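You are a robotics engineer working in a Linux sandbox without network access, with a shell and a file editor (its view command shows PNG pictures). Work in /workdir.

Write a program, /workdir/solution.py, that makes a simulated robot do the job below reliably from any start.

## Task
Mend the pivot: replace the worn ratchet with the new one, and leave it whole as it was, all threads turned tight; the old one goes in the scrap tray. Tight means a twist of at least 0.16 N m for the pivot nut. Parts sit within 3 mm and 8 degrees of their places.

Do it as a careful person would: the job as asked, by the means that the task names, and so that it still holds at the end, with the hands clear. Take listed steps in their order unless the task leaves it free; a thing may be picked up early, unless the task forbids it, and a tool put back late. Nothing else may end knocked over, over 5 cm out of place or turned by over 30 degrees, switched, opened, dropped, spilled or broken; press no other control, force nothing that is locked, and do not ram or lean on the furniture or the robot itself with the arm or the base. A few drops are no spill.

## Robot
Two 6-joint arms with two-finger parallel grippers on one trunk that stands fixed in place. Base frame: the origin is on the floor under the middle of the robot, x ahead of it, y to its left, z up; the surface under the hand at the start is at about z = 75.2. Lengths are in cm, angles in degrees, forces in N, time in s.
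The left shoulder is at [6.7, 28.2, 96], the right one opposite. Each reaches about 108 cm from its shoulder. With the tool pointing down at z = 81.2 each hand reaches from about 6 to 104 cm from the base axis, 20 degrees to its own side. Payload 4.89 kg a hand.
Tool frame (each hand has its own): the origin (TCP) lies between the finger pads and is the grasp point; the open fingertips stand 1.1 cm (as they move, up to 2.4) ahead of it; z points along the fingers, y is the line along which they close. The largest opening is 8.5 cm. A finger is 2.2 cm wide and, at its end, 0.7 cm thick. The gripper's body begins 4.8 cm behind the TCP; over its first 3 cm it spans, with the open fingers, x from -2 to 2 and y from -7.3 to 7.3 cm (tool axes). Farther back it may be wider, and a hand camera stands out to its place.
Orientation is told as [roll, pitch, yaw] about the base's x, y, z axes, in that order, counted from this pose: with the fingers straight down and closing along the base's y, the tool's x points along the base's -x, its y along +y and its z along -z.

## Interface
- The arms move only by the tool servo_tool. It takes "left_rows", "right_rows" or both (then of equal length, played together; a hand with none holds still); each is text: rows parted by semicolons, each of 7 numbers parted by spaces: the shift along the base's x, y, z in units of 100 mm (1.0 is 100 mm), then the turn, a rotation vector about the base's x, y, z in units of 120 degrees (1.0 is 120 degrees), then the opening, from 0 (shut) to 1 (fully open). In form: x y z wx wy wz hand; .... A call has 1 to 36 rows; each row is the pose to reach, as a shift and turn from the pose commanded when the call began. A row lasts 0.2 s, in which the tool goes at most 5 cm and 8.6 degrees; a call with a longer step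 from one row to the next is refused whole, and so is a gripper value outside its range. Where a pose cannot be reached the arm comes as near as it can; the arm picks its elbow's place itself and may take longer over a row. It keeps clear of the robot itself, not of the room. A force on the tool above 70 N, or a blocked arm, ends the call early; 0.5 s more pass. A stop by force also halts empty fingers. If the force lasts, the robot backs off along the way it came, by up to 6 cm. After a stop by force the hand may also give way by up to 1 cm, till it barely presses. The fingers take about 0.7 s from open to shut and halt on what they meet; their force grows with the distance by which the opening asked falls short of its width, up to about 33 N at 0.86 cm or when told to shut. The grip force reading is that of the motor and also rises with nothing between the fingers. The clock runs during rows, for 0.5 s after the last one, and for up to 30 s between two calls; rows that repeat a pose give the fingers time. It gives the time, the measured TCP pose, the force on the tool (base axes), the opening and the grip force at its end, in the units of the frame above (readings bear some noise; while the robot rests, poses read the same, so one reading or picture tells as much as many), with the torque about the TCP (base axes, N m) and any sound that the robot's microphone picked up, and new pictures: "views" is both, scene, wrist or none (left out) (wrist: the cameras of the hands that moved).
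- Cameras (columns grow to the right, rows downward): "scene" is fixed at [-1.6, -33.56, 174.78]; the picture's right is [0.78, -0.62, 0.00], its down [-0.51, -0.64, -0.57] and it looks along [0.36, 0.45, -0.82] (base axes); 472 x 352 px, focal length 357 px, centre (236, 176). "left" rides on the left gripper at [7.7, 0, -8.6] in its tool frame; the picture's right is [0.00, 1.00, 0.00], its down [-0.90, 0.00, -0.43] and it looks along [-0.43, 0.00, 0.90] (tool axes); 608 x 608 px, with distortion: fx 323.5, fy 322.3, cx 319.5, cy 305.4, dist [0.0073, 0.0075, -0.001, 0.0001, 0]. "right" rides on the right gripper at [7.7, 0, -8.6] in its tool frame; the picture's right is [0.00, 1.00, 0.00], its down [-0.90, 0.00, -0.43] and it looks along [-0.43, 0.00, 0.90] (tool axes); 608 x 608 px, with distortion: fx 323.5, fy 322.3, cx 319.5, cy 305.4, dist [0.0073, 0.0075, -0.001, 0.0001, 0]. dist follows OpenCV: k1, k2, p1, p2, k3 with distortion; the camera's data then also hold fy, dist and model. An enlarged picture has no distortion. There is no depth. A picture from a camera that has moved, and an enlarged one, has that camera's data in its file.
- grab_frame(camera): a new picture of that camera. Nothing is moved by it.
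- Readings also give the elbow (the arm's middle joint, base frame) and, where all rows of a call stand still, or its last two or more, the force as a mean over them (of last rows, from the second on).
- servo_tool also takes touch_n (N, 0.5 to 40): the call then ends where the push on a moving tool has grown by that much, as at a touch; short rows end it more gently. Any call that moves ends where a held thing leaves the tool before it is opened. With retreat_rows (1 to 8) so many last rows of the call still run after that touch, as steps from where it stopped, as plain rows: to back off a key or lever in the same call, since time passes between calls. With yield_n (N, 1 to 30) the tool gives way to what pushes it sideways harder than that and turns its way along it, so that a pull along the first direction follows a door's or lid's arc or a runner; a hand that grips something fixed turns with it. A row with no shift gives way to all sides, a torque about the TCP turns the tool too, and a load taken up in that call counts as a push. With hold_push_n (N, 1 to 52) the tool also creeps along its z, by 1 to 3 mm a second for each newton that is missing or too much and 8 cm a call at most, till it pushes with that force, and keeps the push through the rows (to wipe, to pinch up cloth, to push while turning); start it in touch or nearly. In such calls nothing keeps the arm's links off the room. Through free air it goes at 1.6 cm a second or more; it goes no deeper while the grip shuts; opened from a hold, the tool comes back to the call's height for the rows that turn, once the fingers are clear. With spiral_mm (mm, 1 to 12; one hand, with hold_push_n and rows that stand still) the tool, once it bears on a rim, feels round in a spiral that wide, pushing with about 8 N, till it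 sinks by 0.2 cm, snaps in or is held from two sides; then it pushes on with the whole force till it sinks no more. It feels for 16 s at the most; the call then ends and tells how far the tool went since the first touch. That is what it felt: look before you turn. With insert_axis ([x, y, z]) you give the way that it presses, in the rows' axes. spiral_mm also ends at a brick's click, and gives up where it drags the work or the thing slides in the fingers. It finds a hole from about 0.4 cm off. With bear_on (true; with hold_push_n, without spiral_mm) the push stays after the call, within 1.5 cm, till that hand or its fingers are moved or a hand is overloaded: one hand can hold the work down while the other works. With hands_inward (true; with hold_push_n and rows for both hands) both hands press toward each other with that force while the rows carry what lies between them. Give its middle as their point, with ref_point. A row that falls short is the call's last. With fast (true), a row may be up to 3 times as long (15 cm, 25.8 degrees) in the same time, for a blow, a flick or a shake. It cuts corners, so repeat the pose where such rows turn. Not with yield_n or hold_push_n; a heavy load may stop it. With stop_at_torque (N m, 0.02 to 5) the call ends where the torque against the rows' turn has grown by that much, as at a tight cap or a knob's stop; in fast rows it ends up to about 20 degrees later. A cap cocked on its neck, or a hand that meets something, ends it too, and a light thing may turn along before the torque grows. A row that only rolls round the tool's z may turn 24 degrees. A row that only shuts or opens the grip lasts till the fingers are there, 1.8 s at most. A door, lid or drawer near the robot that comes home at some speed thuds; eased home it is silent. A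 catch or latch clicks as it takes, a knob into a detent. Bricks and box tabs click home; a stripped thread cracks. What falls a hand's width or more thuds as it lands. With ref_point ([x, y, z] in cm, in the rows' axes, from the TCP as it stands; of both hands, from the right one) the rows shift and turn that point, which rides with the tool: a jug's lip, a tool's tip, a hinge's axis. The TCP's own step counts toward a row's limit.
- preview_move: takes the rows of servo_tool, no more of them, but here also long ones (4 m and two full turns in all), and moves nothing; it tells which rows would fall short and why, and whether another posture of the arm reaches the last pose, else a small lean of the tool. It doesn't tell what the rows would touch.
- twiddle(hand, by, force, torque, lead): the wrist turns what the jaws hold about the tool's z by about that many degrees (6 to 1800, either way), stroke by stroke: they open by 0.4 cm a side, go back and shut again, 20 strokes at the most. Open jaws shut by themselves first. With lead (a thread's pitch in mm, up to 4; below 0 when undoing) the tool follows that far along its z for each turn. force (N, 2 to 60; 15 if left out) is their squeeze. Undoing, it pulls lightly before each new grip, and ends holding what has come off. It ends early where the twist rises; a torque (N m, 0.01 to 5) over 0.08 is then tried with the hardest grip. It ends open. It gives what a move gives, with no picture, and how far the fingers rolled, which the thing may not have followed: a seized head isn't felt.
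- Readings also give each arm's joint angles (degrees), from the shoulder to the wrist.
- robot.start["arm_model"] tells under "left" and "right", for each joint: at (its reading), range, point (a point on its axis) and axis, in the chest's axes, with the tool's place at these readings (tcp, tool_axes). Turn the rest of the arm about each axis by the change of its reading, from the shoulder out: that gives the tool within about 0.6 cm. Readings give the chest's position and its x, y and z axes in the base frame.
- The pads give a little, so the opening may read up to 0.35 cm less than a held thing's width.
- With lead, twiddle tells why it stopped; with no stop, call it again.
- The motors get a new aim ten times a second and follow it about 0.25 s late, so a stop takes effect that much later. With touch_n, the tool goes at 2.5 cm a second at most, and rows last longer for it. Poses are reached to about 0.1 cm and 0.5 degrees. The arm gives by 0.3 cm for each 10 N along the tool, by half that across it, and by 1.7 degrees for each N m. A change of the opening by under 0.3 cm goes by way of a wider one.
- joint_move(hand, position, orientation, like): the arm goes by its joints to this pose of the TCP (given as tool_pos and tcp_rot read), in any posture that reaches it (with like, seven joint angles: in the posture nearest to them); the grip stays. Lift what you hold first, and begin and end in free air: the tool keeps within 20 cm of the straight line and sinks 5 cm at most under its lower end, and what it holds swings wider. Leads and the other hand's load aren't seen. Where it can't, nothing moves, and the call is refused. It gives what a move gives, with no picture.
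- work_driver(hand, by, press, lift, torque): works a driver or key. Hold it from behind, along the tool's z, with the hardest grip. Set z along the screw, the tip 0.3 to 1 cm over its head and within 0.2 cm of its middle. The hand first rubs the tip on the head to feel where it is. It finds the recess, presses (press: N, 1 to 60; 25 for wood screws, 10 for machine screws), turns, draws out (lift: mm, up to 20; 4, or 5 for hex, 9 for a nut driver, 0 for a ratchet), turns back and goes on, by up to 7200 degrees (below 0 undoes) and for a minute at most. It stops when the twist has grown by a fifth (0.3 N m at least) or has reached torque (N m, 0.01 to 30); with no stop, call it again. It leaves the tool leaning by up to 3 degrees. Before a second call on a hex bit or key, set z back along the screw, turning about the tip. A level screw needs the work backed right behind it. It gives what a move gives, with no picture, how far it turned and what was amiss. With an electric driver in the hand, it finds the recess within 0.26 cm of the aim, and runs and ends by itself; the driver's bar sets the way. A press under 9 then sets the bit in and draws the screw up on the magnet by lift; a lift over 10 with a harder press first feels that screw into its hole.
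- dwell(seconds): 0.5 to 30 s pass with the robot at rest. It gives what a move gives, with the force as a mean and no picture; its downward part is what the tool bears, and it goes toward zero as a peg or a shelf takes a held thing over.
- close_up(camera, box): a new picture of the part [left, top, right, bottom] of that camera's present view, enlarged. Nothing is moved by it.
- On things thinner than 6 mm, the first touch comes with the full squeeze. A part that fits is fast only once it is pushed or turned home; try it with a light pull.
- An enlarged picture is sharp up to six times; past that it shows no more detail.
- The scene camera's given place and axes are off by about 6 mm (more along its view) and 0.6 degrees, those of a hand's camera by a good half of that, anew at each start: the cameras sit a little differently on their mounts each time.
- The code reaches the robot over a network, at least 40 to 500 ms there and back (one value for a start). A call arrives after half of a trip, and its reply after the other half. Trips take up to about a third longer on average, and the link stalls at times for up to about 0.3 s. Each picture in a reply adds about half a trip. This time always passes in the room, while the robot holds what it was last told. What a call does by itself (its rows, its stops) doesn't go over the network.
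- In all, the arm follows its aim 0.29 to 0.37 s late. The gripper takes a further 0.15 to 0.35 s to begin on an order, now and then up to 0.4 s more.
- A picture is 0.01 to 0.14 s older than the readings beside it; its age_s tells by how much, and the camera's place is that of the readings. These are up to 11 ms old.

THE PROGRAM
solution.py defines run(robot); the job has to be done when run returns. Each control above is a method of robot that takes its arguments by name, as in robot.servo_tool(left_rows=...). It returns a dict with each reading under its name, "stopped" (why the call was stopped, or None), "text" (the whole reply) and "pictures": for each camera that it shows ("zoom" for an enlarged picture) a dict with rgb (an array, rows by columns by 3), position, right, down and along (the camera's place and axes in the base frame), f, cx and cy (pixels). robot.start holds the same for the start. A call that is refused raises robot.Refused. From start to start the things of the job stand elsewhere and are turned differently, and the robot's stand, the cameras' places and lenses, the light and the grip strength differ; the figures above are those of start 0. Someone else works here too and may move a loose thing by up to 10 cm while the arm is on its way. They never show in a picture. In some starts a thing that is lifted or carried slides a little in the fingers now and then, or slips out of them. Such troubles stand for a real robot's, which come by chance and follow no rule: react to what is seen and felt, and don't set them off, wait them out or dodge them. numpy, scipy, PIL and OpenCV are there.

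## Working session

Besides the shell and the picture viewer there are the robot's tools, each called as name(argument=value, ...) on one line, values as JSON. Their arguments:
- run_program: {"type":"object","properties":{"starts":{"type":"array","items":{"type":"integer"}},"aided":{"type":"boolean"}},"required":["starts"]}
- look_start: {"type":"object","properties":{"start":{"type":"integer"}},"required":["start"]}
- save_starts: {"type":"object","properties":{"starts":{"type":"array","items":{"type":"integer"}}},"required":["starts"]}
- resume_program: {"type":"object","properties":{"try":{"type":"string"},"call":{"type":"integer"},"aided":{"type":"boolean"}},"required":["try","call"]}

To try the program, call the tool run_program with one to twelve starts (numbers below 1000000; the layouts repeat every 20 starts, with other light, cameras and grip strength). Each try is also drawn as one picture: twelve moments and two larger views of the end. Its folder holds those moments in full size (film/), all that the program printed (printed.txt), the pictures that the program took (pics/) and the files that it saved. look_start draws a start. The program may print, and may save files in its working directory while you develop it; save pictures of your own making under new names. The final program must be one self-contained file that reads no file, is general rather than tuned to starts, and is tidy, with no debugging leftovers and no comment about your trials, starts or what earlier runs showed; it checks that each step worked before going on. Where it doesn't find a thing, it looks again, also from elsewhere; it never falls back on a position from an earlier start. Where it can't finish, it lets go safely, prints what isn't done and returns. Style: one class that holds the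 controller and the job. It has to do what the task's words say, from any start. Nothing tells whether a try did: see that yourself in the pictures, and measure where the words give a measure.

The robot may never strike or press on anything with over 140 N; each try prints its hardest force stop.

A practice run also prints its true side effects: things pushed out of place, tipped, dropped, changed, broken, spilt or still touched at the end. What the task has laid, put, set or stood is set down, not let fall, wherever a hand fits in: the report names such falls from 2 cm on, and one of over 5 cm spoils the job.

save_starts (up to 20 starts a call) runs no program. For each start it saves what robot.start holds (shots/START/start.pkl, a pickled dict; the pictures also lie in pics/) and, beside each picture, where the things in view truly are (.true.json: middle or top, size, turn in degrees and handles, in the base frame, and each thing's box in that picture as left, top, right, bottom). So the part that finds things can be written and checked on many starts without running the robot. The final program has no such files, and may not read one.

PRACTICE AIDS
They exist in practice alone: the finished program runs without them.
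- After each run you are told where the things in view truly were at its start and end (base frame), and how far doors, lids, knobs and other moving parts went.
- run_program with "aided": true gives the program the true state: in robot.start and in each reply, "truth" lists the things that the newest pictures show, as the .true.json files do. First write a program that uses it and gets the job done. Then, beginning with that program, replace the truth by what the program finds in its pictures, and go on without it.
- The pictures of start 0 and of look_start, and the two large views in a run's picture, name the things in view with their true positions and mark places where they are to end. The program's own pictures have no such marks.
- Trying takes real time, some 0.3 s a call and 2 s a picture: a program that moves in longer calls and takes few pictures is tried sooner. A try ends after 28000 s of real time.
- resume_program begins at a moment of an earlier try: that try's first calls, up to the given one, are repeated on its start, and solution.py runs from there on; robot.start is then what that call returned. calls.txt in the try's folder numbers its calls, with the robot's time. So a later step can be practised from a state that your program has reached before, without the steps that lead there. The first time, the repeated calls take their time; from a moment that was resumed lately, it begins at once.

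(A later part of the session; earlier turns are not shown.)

```bash
cd /workdir; ls; ls dev; wc -l dev/p*.py; cat dev/p1_head.py dev/p2_motion.py
```

```text
__pycache__
dev
dev_016
dev_017
pics
runs
shots
solution.py
start0
v
all.py
base.py
build.sh
e1.py
e2.py
e3.py
e4.py
e5.py
e6.py
ed.py
hooks.py
lg.sh
mont.py
off.py
p1_head.py
p2_motion.py
p3_vision.py
p4_find.py
p5_job.py
p9_run.py
s1.py
s2.py
s3.py
s4.py
s5.py
s6.py
t1.py
t10.py
t11.py
t12.py
t13.py
t14.py
t15.py
t16.py
t17.py
t2.py
t3.py
t4.py
t5.py
t6.py
t7.py
t8.py
t9.py
  209 dev/p1_head.py
  175 dev/p2_motion.py
  254 dev/p3_vision.py
  316 dev/p4_find.py
  363 dev/p5_job.py
    4 dev/p9_run.py
 1321 total
"""Replace the worn ratchet in the visor pivot of a helmet.

The stack on the stud is taken off part by part and laid on the bench, the worn
ratchet goes into the scrap tray, and the stack is built up again on the new one.
Lengths are in cm, angles in degrees, and poses are 4 x 4 frames.

Pivot frame: origin where the stud meets its plate, z up the stud, x toward the
guide pin. Part frame: origin at the bottom of the bore, z up, x along the tab.
"""
from itertools import product
from types import SimpleNamespace

import cv2
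import numpy as np
from scipy.optimize import least_squares
from scipy.spatial import cKDTree
from scipy.spatial.transform import Rotation

WORN, NEW, RING = "worn ratchet", "new ratchet", "damper ring"
CARRIER, COVER, NUT = "visor carrier", "pivot cover", "pivot nut"
POSTS = "stud and guide pin"

# The parts: width across the grip, thickness, bore radius, height of the seat on the stud.
WIDTH = {WORN: 4.0, NEW: 4.0, RING: 2.6, CARRIER: 3.2, COVER: 5.2, NUT: 2.6}
THICK = {WORN: 0.7, NEW: 0.7, RING: 0.6, CARRIER: 0.7, COVER: 0.7, NUT: 1.1}
BORE = {WORN: 0.35, NEW: 0.35, RING: 0.35, CARRIER: 0.35, COVER: 0.35, NUT: 0.33}
SEAT = {WORN: 0.0, NEW: 0.0, RING: 0.7, CARRIER: 1.3, COVER: 2.0, NUT: 2.7}
TEETH, TOOTH_DEPTH = 18, 0.155
TAB_LENGTH, TAB_WIDTH = 4.1, 1.6
STUD_RADIUS, STUD_SHOULDER, STUD_TOP, STUD_TIP_RADIUS = 0.3, 3.38, 3.62, 0.19
PIN_RADIUS, PIN_TOP, PIN_OFFSET = 0.25, 2.1, 3.3
PAWL_OFFSET, PAWL_TOP = 3.0, 0.9
THREAD_PITCH = 0.1
NUT_FACE, NUT_FLATS, NUT_CLEARANCE = 45.0, 2.4, 0.25
NUT_TORQUE = 0.22

# The bench.
TABLE_Z = 75.2
BOARD_ABOVE_TABLE = 0.6
PLATE_ABOVE_BOARD = 27.25
CARRY_HEIGHT = 8.0
TRAY_FLOOR, TRAY_RIM, TRAY_SIZE = 0.4, 2.8, (11.0, 9.0)

# The robot.
SIDE = {"right": -1.0, "left": 1.0}
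POINTING_DOWN = np.diag([-1.0, 1.0, -1.0])
FULL_OPENING = 8.5
TIP_REACH = ([0, 2, 3, 4, 5, 6, 7, 8.5], [2.40, 2.40, 2.34, 2.24, 2.09, 1.89, 1.61, 1.08])
CAMERA_PLACE = np.array([7.7, 0.0, -8.6])
CAMERA_AXES = np.array([[0.0, -0.9033, -0.429], [1.0, 0.0, 0.0], [0.0, -0.429, 0.9033]])
WRIST_BACK, WRIST_STEP, WRIST_ASIDE = 24.2, 10.0, 13.4
YAW_LIMIT, WRIST_RANGE = 110.0, 160.0
FINGER_WIDTH, TIP_CLEARANCE = 2.2, 0.06
RUN_IN, ASKEW = 11.0, 7.0
SLANTS = (0.0, 12.0, 22.0, 30.0, 36.0)
ARM_STIFFNESS = 33.0
TRIES, STROKES = 8, 10
ASKED_STOPS = ("as much as was asked", "by the amount asked")
# Yaw of the tool, and where the nut lies in the tool frame.
CALIBRATION_VIEWS = [(0, (0, 0, 7)), (-90, (0, 0, 4.5)), (-60, (7, 5, 4.5)), (0, (7, -5, 4.5)),
                     (45, (-2, 0, 13)), (90, (6, 0, 4.5)), (90, (0, 0, 4.5))]
# Where a hand looks over the bench from: ahead of the pivot, and out to its own side.
PARKING_VIEW = {"right": (8, 54), "left": (2, 20)}
SEARCH_VIEWS = {"right": [(-15, 19), (6, 22), (-20, 2), (-4, 36), (-8, 56), (14, 56)],
                "left": [(-15, 19), (6, 22), (-20, 2), (-4, 34)]}


class PivotMender:
    """Controller, vision and job."""

    def __init__(self, robot):
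        self.robot = robot
        self.reading = dict(robot.start)
        self.lens = {hand: robot.start["pictures"][hand] for hand in SIDE}
        self.white = {hand: self.white_of(self.lens[hand]["rgb"]) for hand in SIDE}
        self.mount = {hand: self.frame(CAMERA_PLACE, CAMERA_AXES) for hand in SIDE}
        self.offset = {hand: np.zeros(3) for hand in SIDE}
        self.aim = {hand: self.tool(hand) for hand in SIDE}
        self.opening = {hand: FULL_OPENING for hand in SIDE}
        self.held = {hand: None for hand in SIDE}
        self.hold = {hand: np.eye(4) for hand in SIDE}
        self.worker, self.scrapper = "right", "left"
        self.nut_height = SEAT[NUT]
        self.pivot = None
        self.board_z = TABLE_Z + BOARD_ABOVE_TABLE
        self.stack = [WORN, RING, CARRIER, COVER, NUT]
        self.lying = {}
        self.last_seen = {}
        self.grips_tried = []
        self.bench = {}
        self.sighted_by = None

    # ------------------------------------------------------------------ geometry

    @staticmethod
    def frame(position=(0, 0, 0), axes=None, yaw=0.0):
        pose = np.eye(4)
        pose[:3, :3] = Rotation.from_euler("z", yaw, degrees=True).as_matrix()
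        if axes is not None:
            pose[:3, :3] = pose[:3, :3] @ Rotation.from_matrix(axes).as_matrix()
        pose[:3, 3] = position
        return pose

    def tool_frame(self, position, yaw, pitch=0.0, roll=0.0):
        turn = Rotation.from_euler("xy", [roll, pitch], degrees=True).as_matrix()
        return self.frame(position, turn @ POINTING_DOWN, yaw)

    def nudged(self, pose, step):
        """The pose shifted by step[:3] and turned by step[3:], in its own axes."""
        return pose @ self.frame(step[:3], Rotation.from_rotvec(step[3:], degrees=True).as_matrix())

    def aimed(self, point, spot, yaw, pitch=0.0, roll=0.0):
        """The tool pose that has the point at that spot of the tool frame."""
        return self.tool_frame(point, yaw, pitch, roll) @ self.frame(-np.asarray(spot, float))

    @staticmethod
    def apply(pose, points):
        return np.asarray(points, float) @ pose[:3, :3].T + pose[:3, 3]

    @staticmethod
    def heading(pose):
        return float(np.degrees(np.arctan2(pose[1, 0], pose[0, 0])))

    @staticmethod
    def lean(pose):
        return float(np.degrees(np.arccos(min(1.0, abs(pose[2, 2])))))

    @staticmethod
    def wrap(angle, period=360.0):
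        return (angle + period / 2) % period - period / 2

    @staticmethod
    def angles(tool):
        return Rotation.from_matrix(tool[:3, :3] @ POINTING_DOWN).as_euler("xyz", degrees=True)

    @staticmethod
    def tip(opening):
        """How far the fingertips stand ahead of the TCP."""
        return float(np.interp(opening, *TIP_REACH))

    def on_stud(self, height):
        return self.pivot @ self.frame((0, 0, height))

    def travel_z(self):
        if self.pivot is None:
            return self.board_z + PLATE_ABOVE_BOARD + 15.0
        return self.pivot[2, 3] + SEAT[NUT] + THICK[NUT] + 5.0

    def helmet_hull(self):
        """Points on a convex hull of the helmet, and the height of its widest part."""
        around, along = np.meshgrid(np.linspace(0, 2 * np.pi, 120), np.linspace(-13.3, 14.0, 60))
        girth = np.sqrt(1 - (along / np.where(along < 0, 13.31, 23.0)) ** 2)
        girth = np.vstack([girth, girth[-1] * np.linspace(0, 1, 16)[:, None]])
        along = np.vstack([along, np.repeat(along[-1:], 16, axis=0)])
        around = around[:1]
        points = np.stack([14.3 * girth * np.cos(around) - 0.25, along,
                           12.3 * girth * np.sin(around) - 12.5], axis=-1).reshape(-1, 3)
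        level = self.frame(self.pivot[:3, 3], yaw=self.heading(self.pivot))
        return self.apply(level, points), self.pivot[2, 3] - 12.5

    def gaps(self, hand, places, turn, opening):
        """The gap between the helmet and the arm, with the TCP at each place."""
        spread = 4.0 + 0.1 * opening
        gripper = np.array(
            [(0, side * (opening / 2 + 0.4), z, 1.2) for side in (-1, 1) for z in (1, -1)]
            + [(0, side * (spread - inward), z, 2.3) for side in (-1, 1)
               for inward, z in ((0.8, -3), (0, -5.5), (0.5, -8))]
            + [(0, 0, z, 4.1) for z in np.arange(-8, -29, -2.5)]
            + [(7.7, 0, -9.5, 2.8), (4.5, 0, -11.5, 2.2), (0, 0, 1.5, min(opening / 2, 2.6))])
        centres = [places + turn @ ball[:3] for ball in gripper]
        radii = list(gripper[:, 3])

        wrist = places - WRIST_BACK * turn[:, 2]
        base = np.add(self.robot.start["arm_model"][hand]["point"][0], self.reading["chest position"])
        reach = wrist[:, :2] - base[:2]
        bearing = np.arctan2(reach[:, 1], reach[:, 0]) + SIDE[hand] * np.arcsin(
            np.minimum(1.0, WRIST_ASIDE / np.linalg.norm(reach, axis=1)))
        ahead = np.stack([np.cos(bearing), np.sin(bearing), 0 * bearing], axis=1)
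        outward = SIDE[hand] * np.cross([0, 0, 1], ahead)
        back = -SIDE[hand] * np.cross(turn[:, 2], outward)
        back /= np.linalg.norm(back, axis=1, keepdims=True)
        knuckle = wrist + WRIST_STEP * back
        links = [wrist + back * WRIST_STEP / 2] + [knuckle + outward * d for d in np.arange(-2, 10, 2.5)]
        forearm = [knuckle + outward * WRIST_ASIDE + d * ([0, 0, 0.5] - 0.85 * ahead) for d in (0, 3, 6, 9)]
        centres = np.array(centres + links + forearm)
        radii = np.array(radii + [4.7] * len(links) + [7.2] * len(forearm))

        hull, widest = self.helmet_hull()
        distance, nearest = cKDTree(hull).query(centres)
        middle = np.append(self.pivot[:2, 3], widest)
        inside = ((centres - hull[nearest]) * (hull[nearest] - middle)).sum(axis=-1) < 0
        return (np.where(inside, -distance, distance) - radii[:, None]).min(axis=0)

    def room(self, hand, tool, opening):
        """The least gap to the helmet on the way down and then in along the tool to that pose."""
        run_in = tool[:3, 3] - np.outer(np.linspace(0, RUN_IN, 9), tool[:3, 2])
        above = run_in[-1] + np.outer(np.arange(1.5, 24, 1.5), (0, 0, 1))
        return float(self.gaps(hand, np.vstack([run_in, above]), tool[:3, :3], opening).min())

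    def lowered(self, hand, tool):
        """The tool pose straight over or under this one that carries a part lowest in safety."""
        name, ahead = self.held[hand], self.hold[hand][2, 3]
        levels = np.arange(self.travel_z(), self.board_z + CARRY_HEIGHT + ahead, -0.5)
        places = np.column_stack([np.tile(tool[:2, 3], (len(levels), 1)), levels])
        clear = self.gaps(hand, places, tool[:3, :3], WIDTH[name]) > 1.5
        if np.linalg.norm(tool[:2, 3] - self.pivot[:2, 3]) < TAB_LENGTH + 2.0:
            clear &= levels > self.pivot[2, 3] + STUD_TOP + 0.8 + ahead
        return self.frame(places[max(np.cumprod(clear).sum() - 1, 0)], tool[:3, :3])


    # ------------------------------------------------------------------ motion

    def call(self, control, **arguments):
        try:
            reply = getattr(self.robot, control)(**arguments)
        except self.robot.Refused as refusal:
            raise RuntimeError(f"the robot refused: {refusal}") from refusal
        self.reading.update(reply)
        return reply

    def tool(self, hand):
        roll, pitch, yaw = self.reading[f"{hand}_tcp_rot"]
        return self.tool_frame(self.offset[hand] + self.reading[f"{hand}_tool_pos"], yaw, pitch, roll)

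    def wound(self, hand):
        """How far the wrist is turned from the middle of its range, anticlockwise from above."""
        return SIDE[hand] * self.reading[f"{hand}_joint angles"][6]

    @staticmethod
    def step_between(origin, pose):
        turn = Rotation.from_matrix(pose[:3, :3] @ origin[:3, :3].T)
        return np.append(pose[:3, 3] - origin[:3, 3], turn.as_rotvec(degrees=True))

    def stepped(self, pose, step):
        turn = Rotation.from_rotvec(step[3:], degrees=True).as_matrix()
        return self.frame(pose[:3, 3] + step[:3], turn @ pose[:3, :3])

    def send(self, hand, steps, **options):
        """Run rows, each a shift and a turn. Returns whether a touch or a twist ended them.

        The arm scatters round its aim, so rows are counted from an estimate of that aim,
        which follows the readings slowly, and not from the last reading."""
        steps = np.asarray(steps, float)
        rows = np.column_stack([steps / [10, 10, 10, 120, 120, 120],
                                np.full(len(steps), self.opening[hand] / FULL_OPENING)])
        text = ";".join(" ".join(f"{value:.5f}" for value in row) for row in rows)
        stopped = self.call("servo_tool", **{f"{hand}_rows": text}, **options)["stopped"]
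        if self.held[hand]:
            self.last_seen[self.held[hand]] = self.tool(hand)[:3, 3]
        aim = self.stepped(self.aim[hand], steps[-1])
        miss = self.step_between(aim, self.tool(hand))
        if stopped or np.linalg.norm(miss[:3]) > 0.6 or np.linalg.norm(miss[3:]) > 3.0:
            aim = self.tool(hand)
        elif steps.any() and np.linalg.norm(self.reading[f"{hand}_ft_force"]) < 2.0:
            aim = self.stepped(aim, 0.25 * miss)
        self.aim[hand] = aim
        if stopped and not any(words in stopped for words in ASKED_STOPS):
            raise RuntimeError(stopped)
        return bool(stopped)

    def slide(self, hand, shift, pace, **options):
        """Shift the tool at pace cm a row. Returns whether a touch ended the move."""
        count = int(np.clip(np.ceil(np.linalg.norm(shift) / pace), 1, 36))
        return self.send(hand, np.linspace(np.zeros(6), np.append(shift, np.zeros(3)), count + 1)[1:], **options)

    def rise(self, hand, height, pace=3.0, **options):
        return self.slide(hand, (0, 0, height), pace, **options)

    def line(self, hand, start, goal, pace):
        """Tool poses from after the start to the goal, at most pace cm and 7 degrees apart."""
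        first, last = (np.append(pose[:3, 3], self.angles(pose)) for pose in (start, goal))
        yaw = self.wound(hand) - SIDE[hand] * self.reading[f"{hand}_joint angles"][0]
        first[5] += 360.0 * round((yaw - first[5]) / 360.0)
        count = max(np.linalg.norm(last[:3] - first[:3]) / pace, np.linalg.norm(last[3:] - first[3:]) / 7.0, 1)
        return [self.tool_frame(step[:3], step[5], step[4], step[3])
                for step in np.linspace(first, last, int(np.ceil(count)) + 1)[1:]]

    def follow(self, hand, poses, **options):
        """Pass through the poses, one a row. Returns whether a touch ended the move."""
        size = 24 if len(poses) > 24 and abs(self.wrap(self.heading(poses[23]) - self.heading(poses[0]))) > 100 else 36
        return any(self.send(hand, [self.step_between(self.aim[hand], pose) for pose in poses[first:first + size]],
                             **options) for first in range(0, len(poses), size))

    def move(self, hand, goal, pace=3.0, **options):
        """Go straight to the goal at pace cm a row. Returns whether a touch ended the move."""
        for _ in range(2):
            if self.follow(hand, self.line(hand, self.aim[hand], goal, pace), **options):
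                return True
            if np.linalg.norm(self.tool(hand)[:3, 3] - goal[:3, 3]) < 0.4:
                return False
        raise RuntimeError(f"the {hand} hand does not reach its goal")

    def set_fingers(self, hand, opening):
        self.opening[hand] = min(opening, FULL_OPENING)
        self.send(hand, np.zeros((1, 6)))

    def travel(self, hand, goal):
        """Go to the goal, with the other hand out of the way."""
        for other in SIDE:
            if other != hand:
                self.rest(other)
        self.hop(hand, goal)

    def hop(self, hand, goal):
        """Go over the helmet to the goal; near the bench and in a tight place, go by touch."""
        step, level = self.step_between(self.tool(hand), goal), self.travel_z()
        if np.linalg.norm(np.cross(step[:3], goal[:3, 2])) > 2.0 or np.linalg.norm(step[3:]) > 5:
            if self.held[hand]:
                self.carry(hand, goal)
            else:
                self.withdraw(hand)
                if goal[2, 3] < level - 1.5:
                    self.move(hand, self.frame((0, 0, level - goal[2, 3])) @ goal)
        tight = goal[2, 3] < self.board_z + RUN_IN or goal[2, 3] < level - 8.0 and (
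            self.lean(goal) > ASKEW or self.room(hand, goal, self.opening[hand]) < 2.5)
        if self.move(hand, goal, **({"pace": 1.0, "touch_n": 8.0} if tight else {})):
            raise RuntimeError(f"the {hand} hand met something on its way down")

    def carry(self, hand, goal):
        """Take the held part to over the goal without a halt, and low, so that it cannot fall far."""
        self.back_out(hand)
        track = [self.lowered(hand, pose) for pose in [self.aim[hand]] + self.line(hand, self.aim[hand], goal, 1.0)]
        track[0][2, 3] = max(track[0][2, 3], self.aim[hand][2, 3])
        track[-1][2, 3] = max(track[-1][2, 3], goal[2, 3])
        track.insert(0, self.aim[hand])
        steps = np.array([self.step_between(*pair) for pair in zip(track, track[1:])])
        rows = np.maximum(np.linalg.norm(steps[:, :3], axis=1) / 4.6, np.linalg.norm(steps[:, 3:], axis=1) / 8.0)
        rows[0] = np.ceil(rows[0] - 0.1)
        ends, poses = np.cumsum(rows), []
        for row in np.append(np.arange(1.0, ends[-1]), ends[-1]):
            leg = np.searchsorted(ends, row)
            poses.append(self.stepped(track[leg + 1], steps[leg] * (row - ends[leg]) / max(rows[leg], 1e-6)))
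        self.follow(hand, poses)

    def back_out(self, hand):
        """Draw a leaning tool out from under the helmet, along its axis."""
        tool = self.tool(hand)
        short = self.board_z + RUN_IN + 2.0 - tool[2, 3]
        if self.lean(tool) > ASKEW and short > 0.5:
            self.slide(hand, short * tool[:3, 2] / tool[2, 2], 1.5)

    def withdraw(self, hand):
        """Lift a hand to the travelling level."""
        self.back_out(hand)
        short = self.travel_z() - self.tool(hand)[2, 3]
        if short > 1.5:
            self.rise(hand, short)

    def rest(self, hand):
        """Bring a hand to its own side, high over the bench."""
        middle = 0.0 if self.pivot is None else self.pivot[1, 3]
        aside = max(32.0, SIDE[hand] * middle + 28.0)
        here = self.tool(hand)[:3, 3]
        if SIDE[hand] * here[1] < aside - 2.0 or here[2] < self.travel_z() + 3.0:
            self.hop(hand, self.tool_frame((36.0, SIDE[hand] * aside, self.travel_z() + 8.0), 0.0))

    def grip(self, hand, name, pose):
        """Shut the fingers on a part that has that pose, and check that they hold it."""
        self.set_fingers(hand, 0.0)
        if not self.spans(hand, name):
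            self.set_fingers(hand, max(WIDTH[name], self.reading[f"{hand}_opening"]) + 1.0)
            raise RuntimeError(f"the fingers did not close on the {name}")
        self.held[hand] = name
        self.last_seen[name] = pose[:3, 3]
        self.hold[hand] = np.linalg.inv(self.tool(hand)) @ pose
        self.hold[hand][1, 3] = 0.0

    def release(self, hand):
        self.set_fingers(hand, WIDTH[self.held[hand]] + 0.9)
        self.held[hand] = None

    def slant(self, hand):
        """How far the tool must lean toward its camera for the held part to be level."""
        up = self.hold[hand][:3, 2]
        slant = float(np.degrees(np.arctan2(-up[0], -up[2])))
        return slant if abs(slant) > ASKEW else 0.0

    def spans(self, hand, name):
        """Whether the fingers stand as far apart as the part is wide."""
        return 0.9 * WIDTH[name] - 0.25 < self.reading[f"{hand}_opening"] < WIDTH[name] + 0.35

    def holds(self, hand):
        """Whether the part that the hand took is still between its fingers."""
        return self.held[hand] is not None and self.spans(hand, self.held[hand])
```

```bash
cd /workdir; cat dev/p5_job.py dev/p9_run.py
```

```text
    # ------------------------------------------------------------------ taking and laying

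    def over_stud(self, point, ahead):
        """The tool pose along the stud that has the point so far ahead of the TCP."""
        turn = self.frame(yaw=self.stud_yaw() - self.heading(self.pivot))[:3, :3]
        return self.frame(point, self.pivot[:3, :3] @ turn @ POINTING_DOWN) @ self.frame((0, 0, -ahead))

    def come_down(self, hand, name, tool):
        """Bring the open fingers down round a part. Returns whether nothing stopped them early."""
        self.opening[hand] = WIDTH[name] + 1.1
        if not self.move(hand, tool @ self.frame((0, 0, -1.6)), pace=0.8, touch_n=8.0):
            self.move(hand, tool, pace=0.2, touch_n=4.0)
        return self.apply(np.linalg.inv(self.tool(hand)), tool[:3, 3])[2] < 0.25

    def draw_off(self, hand, length):
        """Draw the held part straight up, feeling for a snag."""
        name = self.held[hand]
        if self.slide(hand, -length * self.aim[hand][:3, 2], 0.3, touch_n=8.0):
            self.release(hand)
            raise RuntimeError(f"the {name} sticks")
        if not self.holds(hand):
            raise RuntimeError(f"the {name} slipped from the fingers")

    def take_off(self, hand, name):
        """Lift the top part off the stud."""
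        if name == NUT:
            self.unscrew(hand)
        else:
            pose = self.find_on_stud(hand, name, SEAT[name])
            pose[2, 3] += SEAT[name] - self.height_of(pose)
            if not self.come_down(hand, name, self.over_stud(pose[:3, 3], self.tip(WIDTH[name]) + TIP_CLEARANCE)):
                raise RuntimeError(f"a finger met something beside the {name}")
            self.grip(hand, name, pose)
        self.stack.remove(name)
        self.draw_off(hand, STUD_TOP + 1.0 - self.held_height(hand))
        if name == NUT:
            self.roll(hand, self.wrap(self.stud_yaw() - self.angles(self.aim[hand])[2] - 90.0) + 90.0 - 360.0 * (self.wound(hand) > 120))

    def held_height(self, hand):
        return self.height_of(self.tool(hand) @ self.hold[hand])

    def pick_up(self, name):
        """Take a part from where it lies on the bench. Returns the hand that holds it."""
        plan = self.lying.pop(name)
        hand = plan.hand
        self.last_seen[name] = plan.pose[:3, 3]
        self.grips_tried.append(plan)
        self.opening[hand] = WIDTH[name] + 2.0

        def sight_from(back, guess, reach, earlier=()):
            self.travel(hand, self.grip_pose(name, guess[:3, 3], plan.yaw, plan.slant) @ self.frame((0, 0, -back)))
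            return self.sight(hand, name, guess, reach, 0.4, 2.0, earlier=earlier, least=0.4)

        pose, view = sight_from(RUN_IN, plan.pose, 2.0)
        if pose is not None:
            closer = sight_from(3.0, pose, 0.8, [view])[0]
            pose = sight_from(RUN_IN, pose, 2.0)[0] if closer is None else closer
        if pose is None:
            raise RuntimeError(f"the {name} is not where it was")
        if not self.come_down(hand, name, self.grip_pose(name, pose[:3, 3], plan.yaw, plan.slant)):
            raise RuntimeError(f"a finger met something beside the {name}")
        self.grip(hand, name, pose)
        self.draw_off(hand, 1.8)
        return hand

    def lay(self, hand, name, place, yaw):
        """Set the held part down at a place, by touch. Returns the pose in which it lies."""
        self.travel(hand, self.aimed(place + [0, 0, 4.0], self.hold[hand][:3, 3], yaw, -self.slant(hand)))
        if not (self.rise(hand, -2.8, pace=0.5, touch_n=4.0) or self.rise(hand, -3.0, pace=0.15, touch_n=3.0)):
            raise RuntimeError(f"nothing bears the {name}")
        pose = self.tool(hand) @ self.hold[hand]
        if pose[2, 3] > place[2] + 1.6:
            raise RuntimeError(f"something lies where the {name} should go")
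        self.release(hand)
        self.rise(hand, 4.0, pace=1.0)
        guess = self.frame((*pose[:2, 3], min(pose[2, 3], place[2])), yaw=self.heading(pose))
        pose = self.sight(hand, name, guess, 1.5, 0.3, 3.0)[0]
        if pose is None:
            raise RuntimeError(f"the {name} does not lie where it was set down")
        return pose

    def holder(self, name):
        return next((hand for hand in SIDE if self.held[hand] == name), None)

    def get(self, name, hand):
        """Have the part level in a hand, wherever it is. Returns that hand."""
        self.locate(name)
        if name in self.stack:
            self.take_off(hand, name)
        hand = self.holder(name) or self.pick_up(name)
        if self.slant(hand):
            self.park(hand, name)
            hand = self.pick_up(name)
        return hand

    def locate(self, name):
        """Find a part whose place is not known: on the stud or on the bench."""
        if name in self.stack or name in self.lying or self.holder(name):
            return
        near = name in self.last_seen and np.linalg.norm(self.last_seen[name] - self.pivot[:3, 3]) < 20.0
        next_up = abs(sum(THICK[part] for part in self.stack) - SEAT[name]) < 0.1
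        height = self.nut_height if name == NUT else SEAT[name]
        if near and next_up and self.on_top(self.worker, name, height) is not None:
            self.stack.append(name)
        else:
            self.search(name)

    def park(self, hand, name):
        place, yaw = self.plan_parking(hand, name)
        pose = self.lay(hand, name, place, yaw)
        self.lying[name] = SimpleNamespace(pose=pose, hand=hand, yaw=yaw, slant=0.0)

    # ------------------------------------------------------------------ the thread

    def roll(self, hand, degrees, pace=22.5):
        """Set the fingers, then turn about the stud."""
        count = int(np.ceil(max(abs(degrees) / pace, 1)))
        self.send(hand, np.linspace(np.zeros(6), np.append(np.zeros(3), self.pivot[:3, 2] * degrees), count + 1))

    def turn_nut(self, hand, degrees, press, limit, pace=22.5):
        """Turn the nut (above 0 undoes) and follow its thread, bearing on it with press newtons
        to steady the helmet. Returns whether a torque of limit ended the turn."""
        turns = np.linspace(0, degrees, int(np.ceil(abs(degrees) / pace)) + 1)
        turns = np.append(turns, degrees)
        lifts = turns / 360 * THREAD_PITCH
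        lifts[:-1] -= press / ARM_STIFFNESS
        before, axis = self.wound(hand), self.pivot[:3, 2]
        stopped = self.send(hand, np.hstack([np.outer(lifts, axis), np.outer(turns, axis)]), stop_at_torque=limit)
        self.nut_height = max(SEAT[NUT], self.nut_height + (self.wound(hand) - before) / 360 * THREAD_PITCH)
        return stopped

    def steadying(self, hand):
        """The press that the grip on the nut can pass on without sliding."""
        return min(12.0, 0.4 * self.reading[f"{hand}_grip_force"])

    def reach_nut(self, hand):
        """Bring the open fingers down round the nut on the stud."""
        pose = self.find_on_stud(hand, NUT, self.nut_height)
        if abs(self.height_of(pose) - self.nut_height) > 0.25:
            self.nut_height = max(self.height_of(pose), SEAT[NUT])
        tool = self.over_stud(self.on_stud(self.nut_height)[:3, 3], self.tip(NUT_FLATS) + NUT_CLEARANCE)
        if not self.come_down(hand, NUT, tool):
            raise RuntimeError("a finger met something beside the nut")

    def take_flats(self, hand, way):
        """Wind the open fingers back for a stroke (way 1 undoes, -1 tightens) and shut them
        across two flats of the nut. Returns the turn that the wrist has room for."""
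        turn = -way * NUT_FACE * np.floor((way * self.wound(hand) + WRIST_RANGE) / NUT_FACE)
        goal = self.on_stud(self.nut_height + self.tip(NUT_FLATS) + NUT_CLEARANCE)[:3, 3]
        for _ in range(3):
            self.opening[hand] = WIDTH[NUT] + 1.0
            self.roll(hand, turn)
            if np.linalg.norm(goal - self.aim[hand][:3, 3]) > 0.06:
                self.slide(hand, goal - self.aim[hand][:3, 3], 0.3)
            self.set_fingers(hand, 0.0)
            if not self.spans(hand, NUT):
                raise RuntimeError("the fingers did not close on the nut")
            if self.reading[f"{hand}_opening"] < NUT_FLATS + 0.15:
                break
            turn = way * NUT_FACE / 2
        return way * WRIST_RANGE - self.wound(hand)

    def nut_is_loose(self, hand):
        """Pull lightly on the nut: one that is off its thread follows."""
        return not self.slide(hand, 0.5 * self.pivot[:3, 2], 0.07, touch_n=3.0)

    def unscrew(self, hand):
        self.reach_nut(hand)
        for _ in range(STROKES):
            turn = self.take_flats(hand, 1)
            last_turns = self.nut_height + turn / 360 * THREAD_PITCH > STUD_SHOULDER - 0.16
            press, limit = (3.0, 0.2) if last_turns else (self.steadying(hand), 0.4)
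            if (self.turn_nut(hand, turn, press, limit) or last_turns) and self.nut_is_loose(hand):
                ahead = self.tip(NUT_FLATS) + NUT_CLEARANCE
                self.grip(hand, NUT, self.tool(hand) @ self.frame((0, 0, ahead), POINTING_DOWN))
                return
        raise RuntimeError("the nut does not come off")

    def start_thread(self, hand):
        """Turn the held nut on the tip of the stud, and check that the thread holds it."""
        self.nut_height = self.held_height(hand)
        before = self.wound(hand)
        if self.turn_nut(hand, -WRIST_RANGE - before, 5.0, 0.2, pace=12.0):
            self.turn_nut(hand, before - self.wound(hand), 0.0, 0.3, pace=12.0)
        if self.nut_is_loose(hand):
            self.rise(hand, 1.0)
            raise RuntimeError("the nut does not take the thread")

    def twist(self, hand):
        """The mean tightening torque that the hand keeps on the nut."""
        torques = [self.reading[f"{hand}_wrist_torque"]]
        torques += [self.call("dwell", seconds=0.5)[f"{hand}_wrist_torque"] for _ in range(2)]
        return float(np.mean(torques, axis=0) @ self.pivot[:3, 2])

    def tighten(self, hand):
        """Run the nut down, slowly near its seat, then turn it on in small steps until it is tight."""
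        self.reach_nut(hand)
        for _ in range(STROKES):
            turn = self.take_flats(hand, -1)
            near_seat = self.nut_height + turn / 360 * THREAD_PITCH < SEAT[NUT] + 0.1
            if self.turn_nut(hand, turn, self.steadying(hand), 0.12, pace=9.5 if near_seat else 22.5):
                break
        for _ in range(4):
            turn = self.take_flats(hand, -1)
            depth = self.steadying(hand) / ARM_STIFFNESS
            self.slide(hand, -depth * self.pivot[:3, 2], 0.2)
            for _ in range(min(int(-turn / 9), 12)):
                self.roll(hand, -9.0, pace=3.0)
                twist = self.twist(hand)
                if twist > NUT_TORQUE:
                    break
            self.slide(hand, depth * self.pivot[:3, 2], 0.2)
            self.set_fingers(hand, WIDTH[NUT] + 1.0)
            if twist > NUT_TORQUE:
                self.rise(hand, 3.0)
                return
        raise RuntimeError("the nut does not come tight")

    # ------------------------------------------------------------------ fitting

    def fit(self, hand, name):
        """Thread the held part on the stud and lower it until it bears."""
        seat = STUD_SHOULDER - 0.2 if name == NUT else SEAT[name]
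        for _ in range(3):
            if self.sighted_by != hand:
                self.sight_posts(hand)
            self.sighted_by = None
            self.travel(hand, self.threading(hand, name, STUD_TOP + 1.2))
            hold = self.in_hand(hand, name)
            if self.slant(hand):
                raise RuntimeError(f"the {name} has turned in the fingers")
            self.move(hand, self.threading(hand, name, STUD_TOP + 0.5), pace=0.3)
            axis = self.pivot[:3, 2]
            proud = max(0.0, self.tip(WIDTH[name]) - hold[2, 3]) if name in (NEW, RING) else 0.0
            for turn, touch in ((0, 3.0), (0, 5.0), (2.5, 4.0), (-5, 4.0), (7.5, 4.0), (-10, 4.0)):
                if turn:
                    self.slide(hand, 0.2 * axis, 0.2)
                    self.roll(hand, turn)
                self.slide(hand, (seat - 0.4 - self.held_height(hand)) * axis, 0.12, touch_n=touch)
                height = self.held_height(hand)
                if height < seat + proud + 0.25:
                    return
                if height > STUD_SHOULDER and touch > 3.0:
                    break
            self.draw_off(hand, STUD_TOP + 1.2 - height)
        raise RuntimeError(f"the {name} does not go on the stud")

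    def threading(self, hand, name, height):
        """The tool pose that has the held part in line with the stud, at that height."""
        tool, hold = self.over_stud(self.pivot[:3, 3], 0.0), self.hold[hand]
        if name == CARRIER:
            turn = self.wrap(self.heading(self.pivot) - self.heading(tool @ hold))
            tool = self.stepped(tool, np.append(np.zeros(3), turn * self.pivot[:3, 2]))
        tool[:3, 3] += self.on_stud(height)[:3, 3] - (tool @ hold)[:3, 3]
        return tool

    # ------------------------------------------------------------------ the job

    def set_aside(self, name):
        self.locate(name)
        if name in self.stack:
            self.survey_bench(self.worker)
            self.take_off(self.worker, name)
        if self.holder(name):
            self.park(self.holder(name), name)

    def scrap(self, name):
        self.locate(name)
        tray = self.find_tray(self.holder(name) or self.scrapper)
        hand = self.get(name, self.scrapper)
        pose = self.lay(hand, name, tray[:3, 3], self.wrap(self.heading(tray) + 90.0, 180.0))
        inside = self.apply(np.linalg.inv(self.find_tray(hand)), pose[:3, 3])[:2]
        if (np.abs(inside) > np.divide(TRAY_SIZE, 2) - WIDTH[name] / 2).any():
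            raise RuntimeError(f"the {name} does not lie in the tray")
        self.lying[name] = SimpleNamespace(pose=pose)

    def put_on(self, name):
        """Put a part on the stud. One that is still held from a failed try is gripped afresh."""
        if self.holder(name):
            self.park(self.holder(name), name)
        self.locate(name)
        if name in self.stack:
            return
        self.opening[self.lying[name].hand] = FULL_OPENING
        self.sight_posts(self.lying[name].hand)
        hand = self.get(name, self.worker)
        self.fit(hand, name)
        if name == NUT:
            self.start_thread(hand)
        self.release(hand)
        self.stack.append(name)
        height = self.nut_height if name == NUT else SEAT[name]
        self.slide(hand, (STUD_TOP + 1.0 - height) * self.pivot[:3, 2], 1.0)
        if name != NUT:
            self.find_on_stud(hand, name, height)

    def secure(self):
        """Put the nut on and turn it tight; then feel whether the stack is as low as it was."""
        self.put_on(NUT)
        self.tighten(self.worker)
        top = self.on_stud(SEAT[NUT] + THICK[NUT])[:3, 3]
        excess = self.feel(self.worker, top, self.stud_yaw(), 1.2) - top[2]
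        if excess > 0.25:
            self.nut_height = SEAT[NUT] + excess
            self.take_off(self.worker, NUT)
            raise RuntimeError("the nut binds above its seat")

    def back_off(self):
        """After a mishap: note what has left the fingers, and lift the hands clear."""
        for hand in SIDE:
            if not self.holds(hand):
                self.held[hand] = None
                if self.opening[hand] == 0.0:
                    self.set_fingers(hand, self.reading[f"{hand}_opening"] + 1.0)
            self.withdraw(hand)

    def persist(self, step, *arguments):
        """Do a step, starting it afresh after each mishap."""
        for attempt in range(TRIES):
            try:
                if attempt:
                    self.back_off()
                return step(*arguments)
            except RuntimeError as mishap:
                if attempt == TRIES - 1:
                    raise
                print(f"Trying again: {mishap}.")

    def prepare(self):
        self.find_pivot("right")
        for hand in ("left", "right"):
            self.calibrate(hand)

    def steps(self):
        return ([("find the pivot", self.prepare), ("find the new ratchet", self.locate, NEW)]
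                + [(f"take off the {name}", self.set_aside, name) for name in (NUT, COVER, CARRIER, RING)]
                + [("put the worn ratchet in the scrap tray", self.scrap, WORN)]
                + [(f"put on the {name}", self.put_on, name) for name in (NEW, RING, CARRIER, COVER)]
                + [("put on the nut and turn it tight", self.secure)])

    def clear_hands(self):
        """Set down whatever is still held, and bring both hands away from the work."""
        self.back_off()
        for hand in SIDE:
            if self.held[hand]:
                self.park(hand, self.held[hand])
        for hand in SIDE:
            self.rest(hand)

    def mend(self):
        steps = self.steps()
        try:
            while steps:
                self.persist(*steps[0][1:])
                steps.pop(0)
            print("Done: the new ratchet is in, the nut is tight, and the worn ratchet is in the tray.")
        except (RuntimeError, ValueError, cv2.error) as mishap:
            print(f"Not done ({mishap}): " + "; ".join(step[0] for step in steps) + ".")
        try:
            self.persist(self.clear_hands)
        except (RuntimeError, ValueError, cv2.error) as mishap:
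            print(f"Not done ({mishap}): bring the hands clear.")


def run(robot):
    PivotMender(robot).mend()
```

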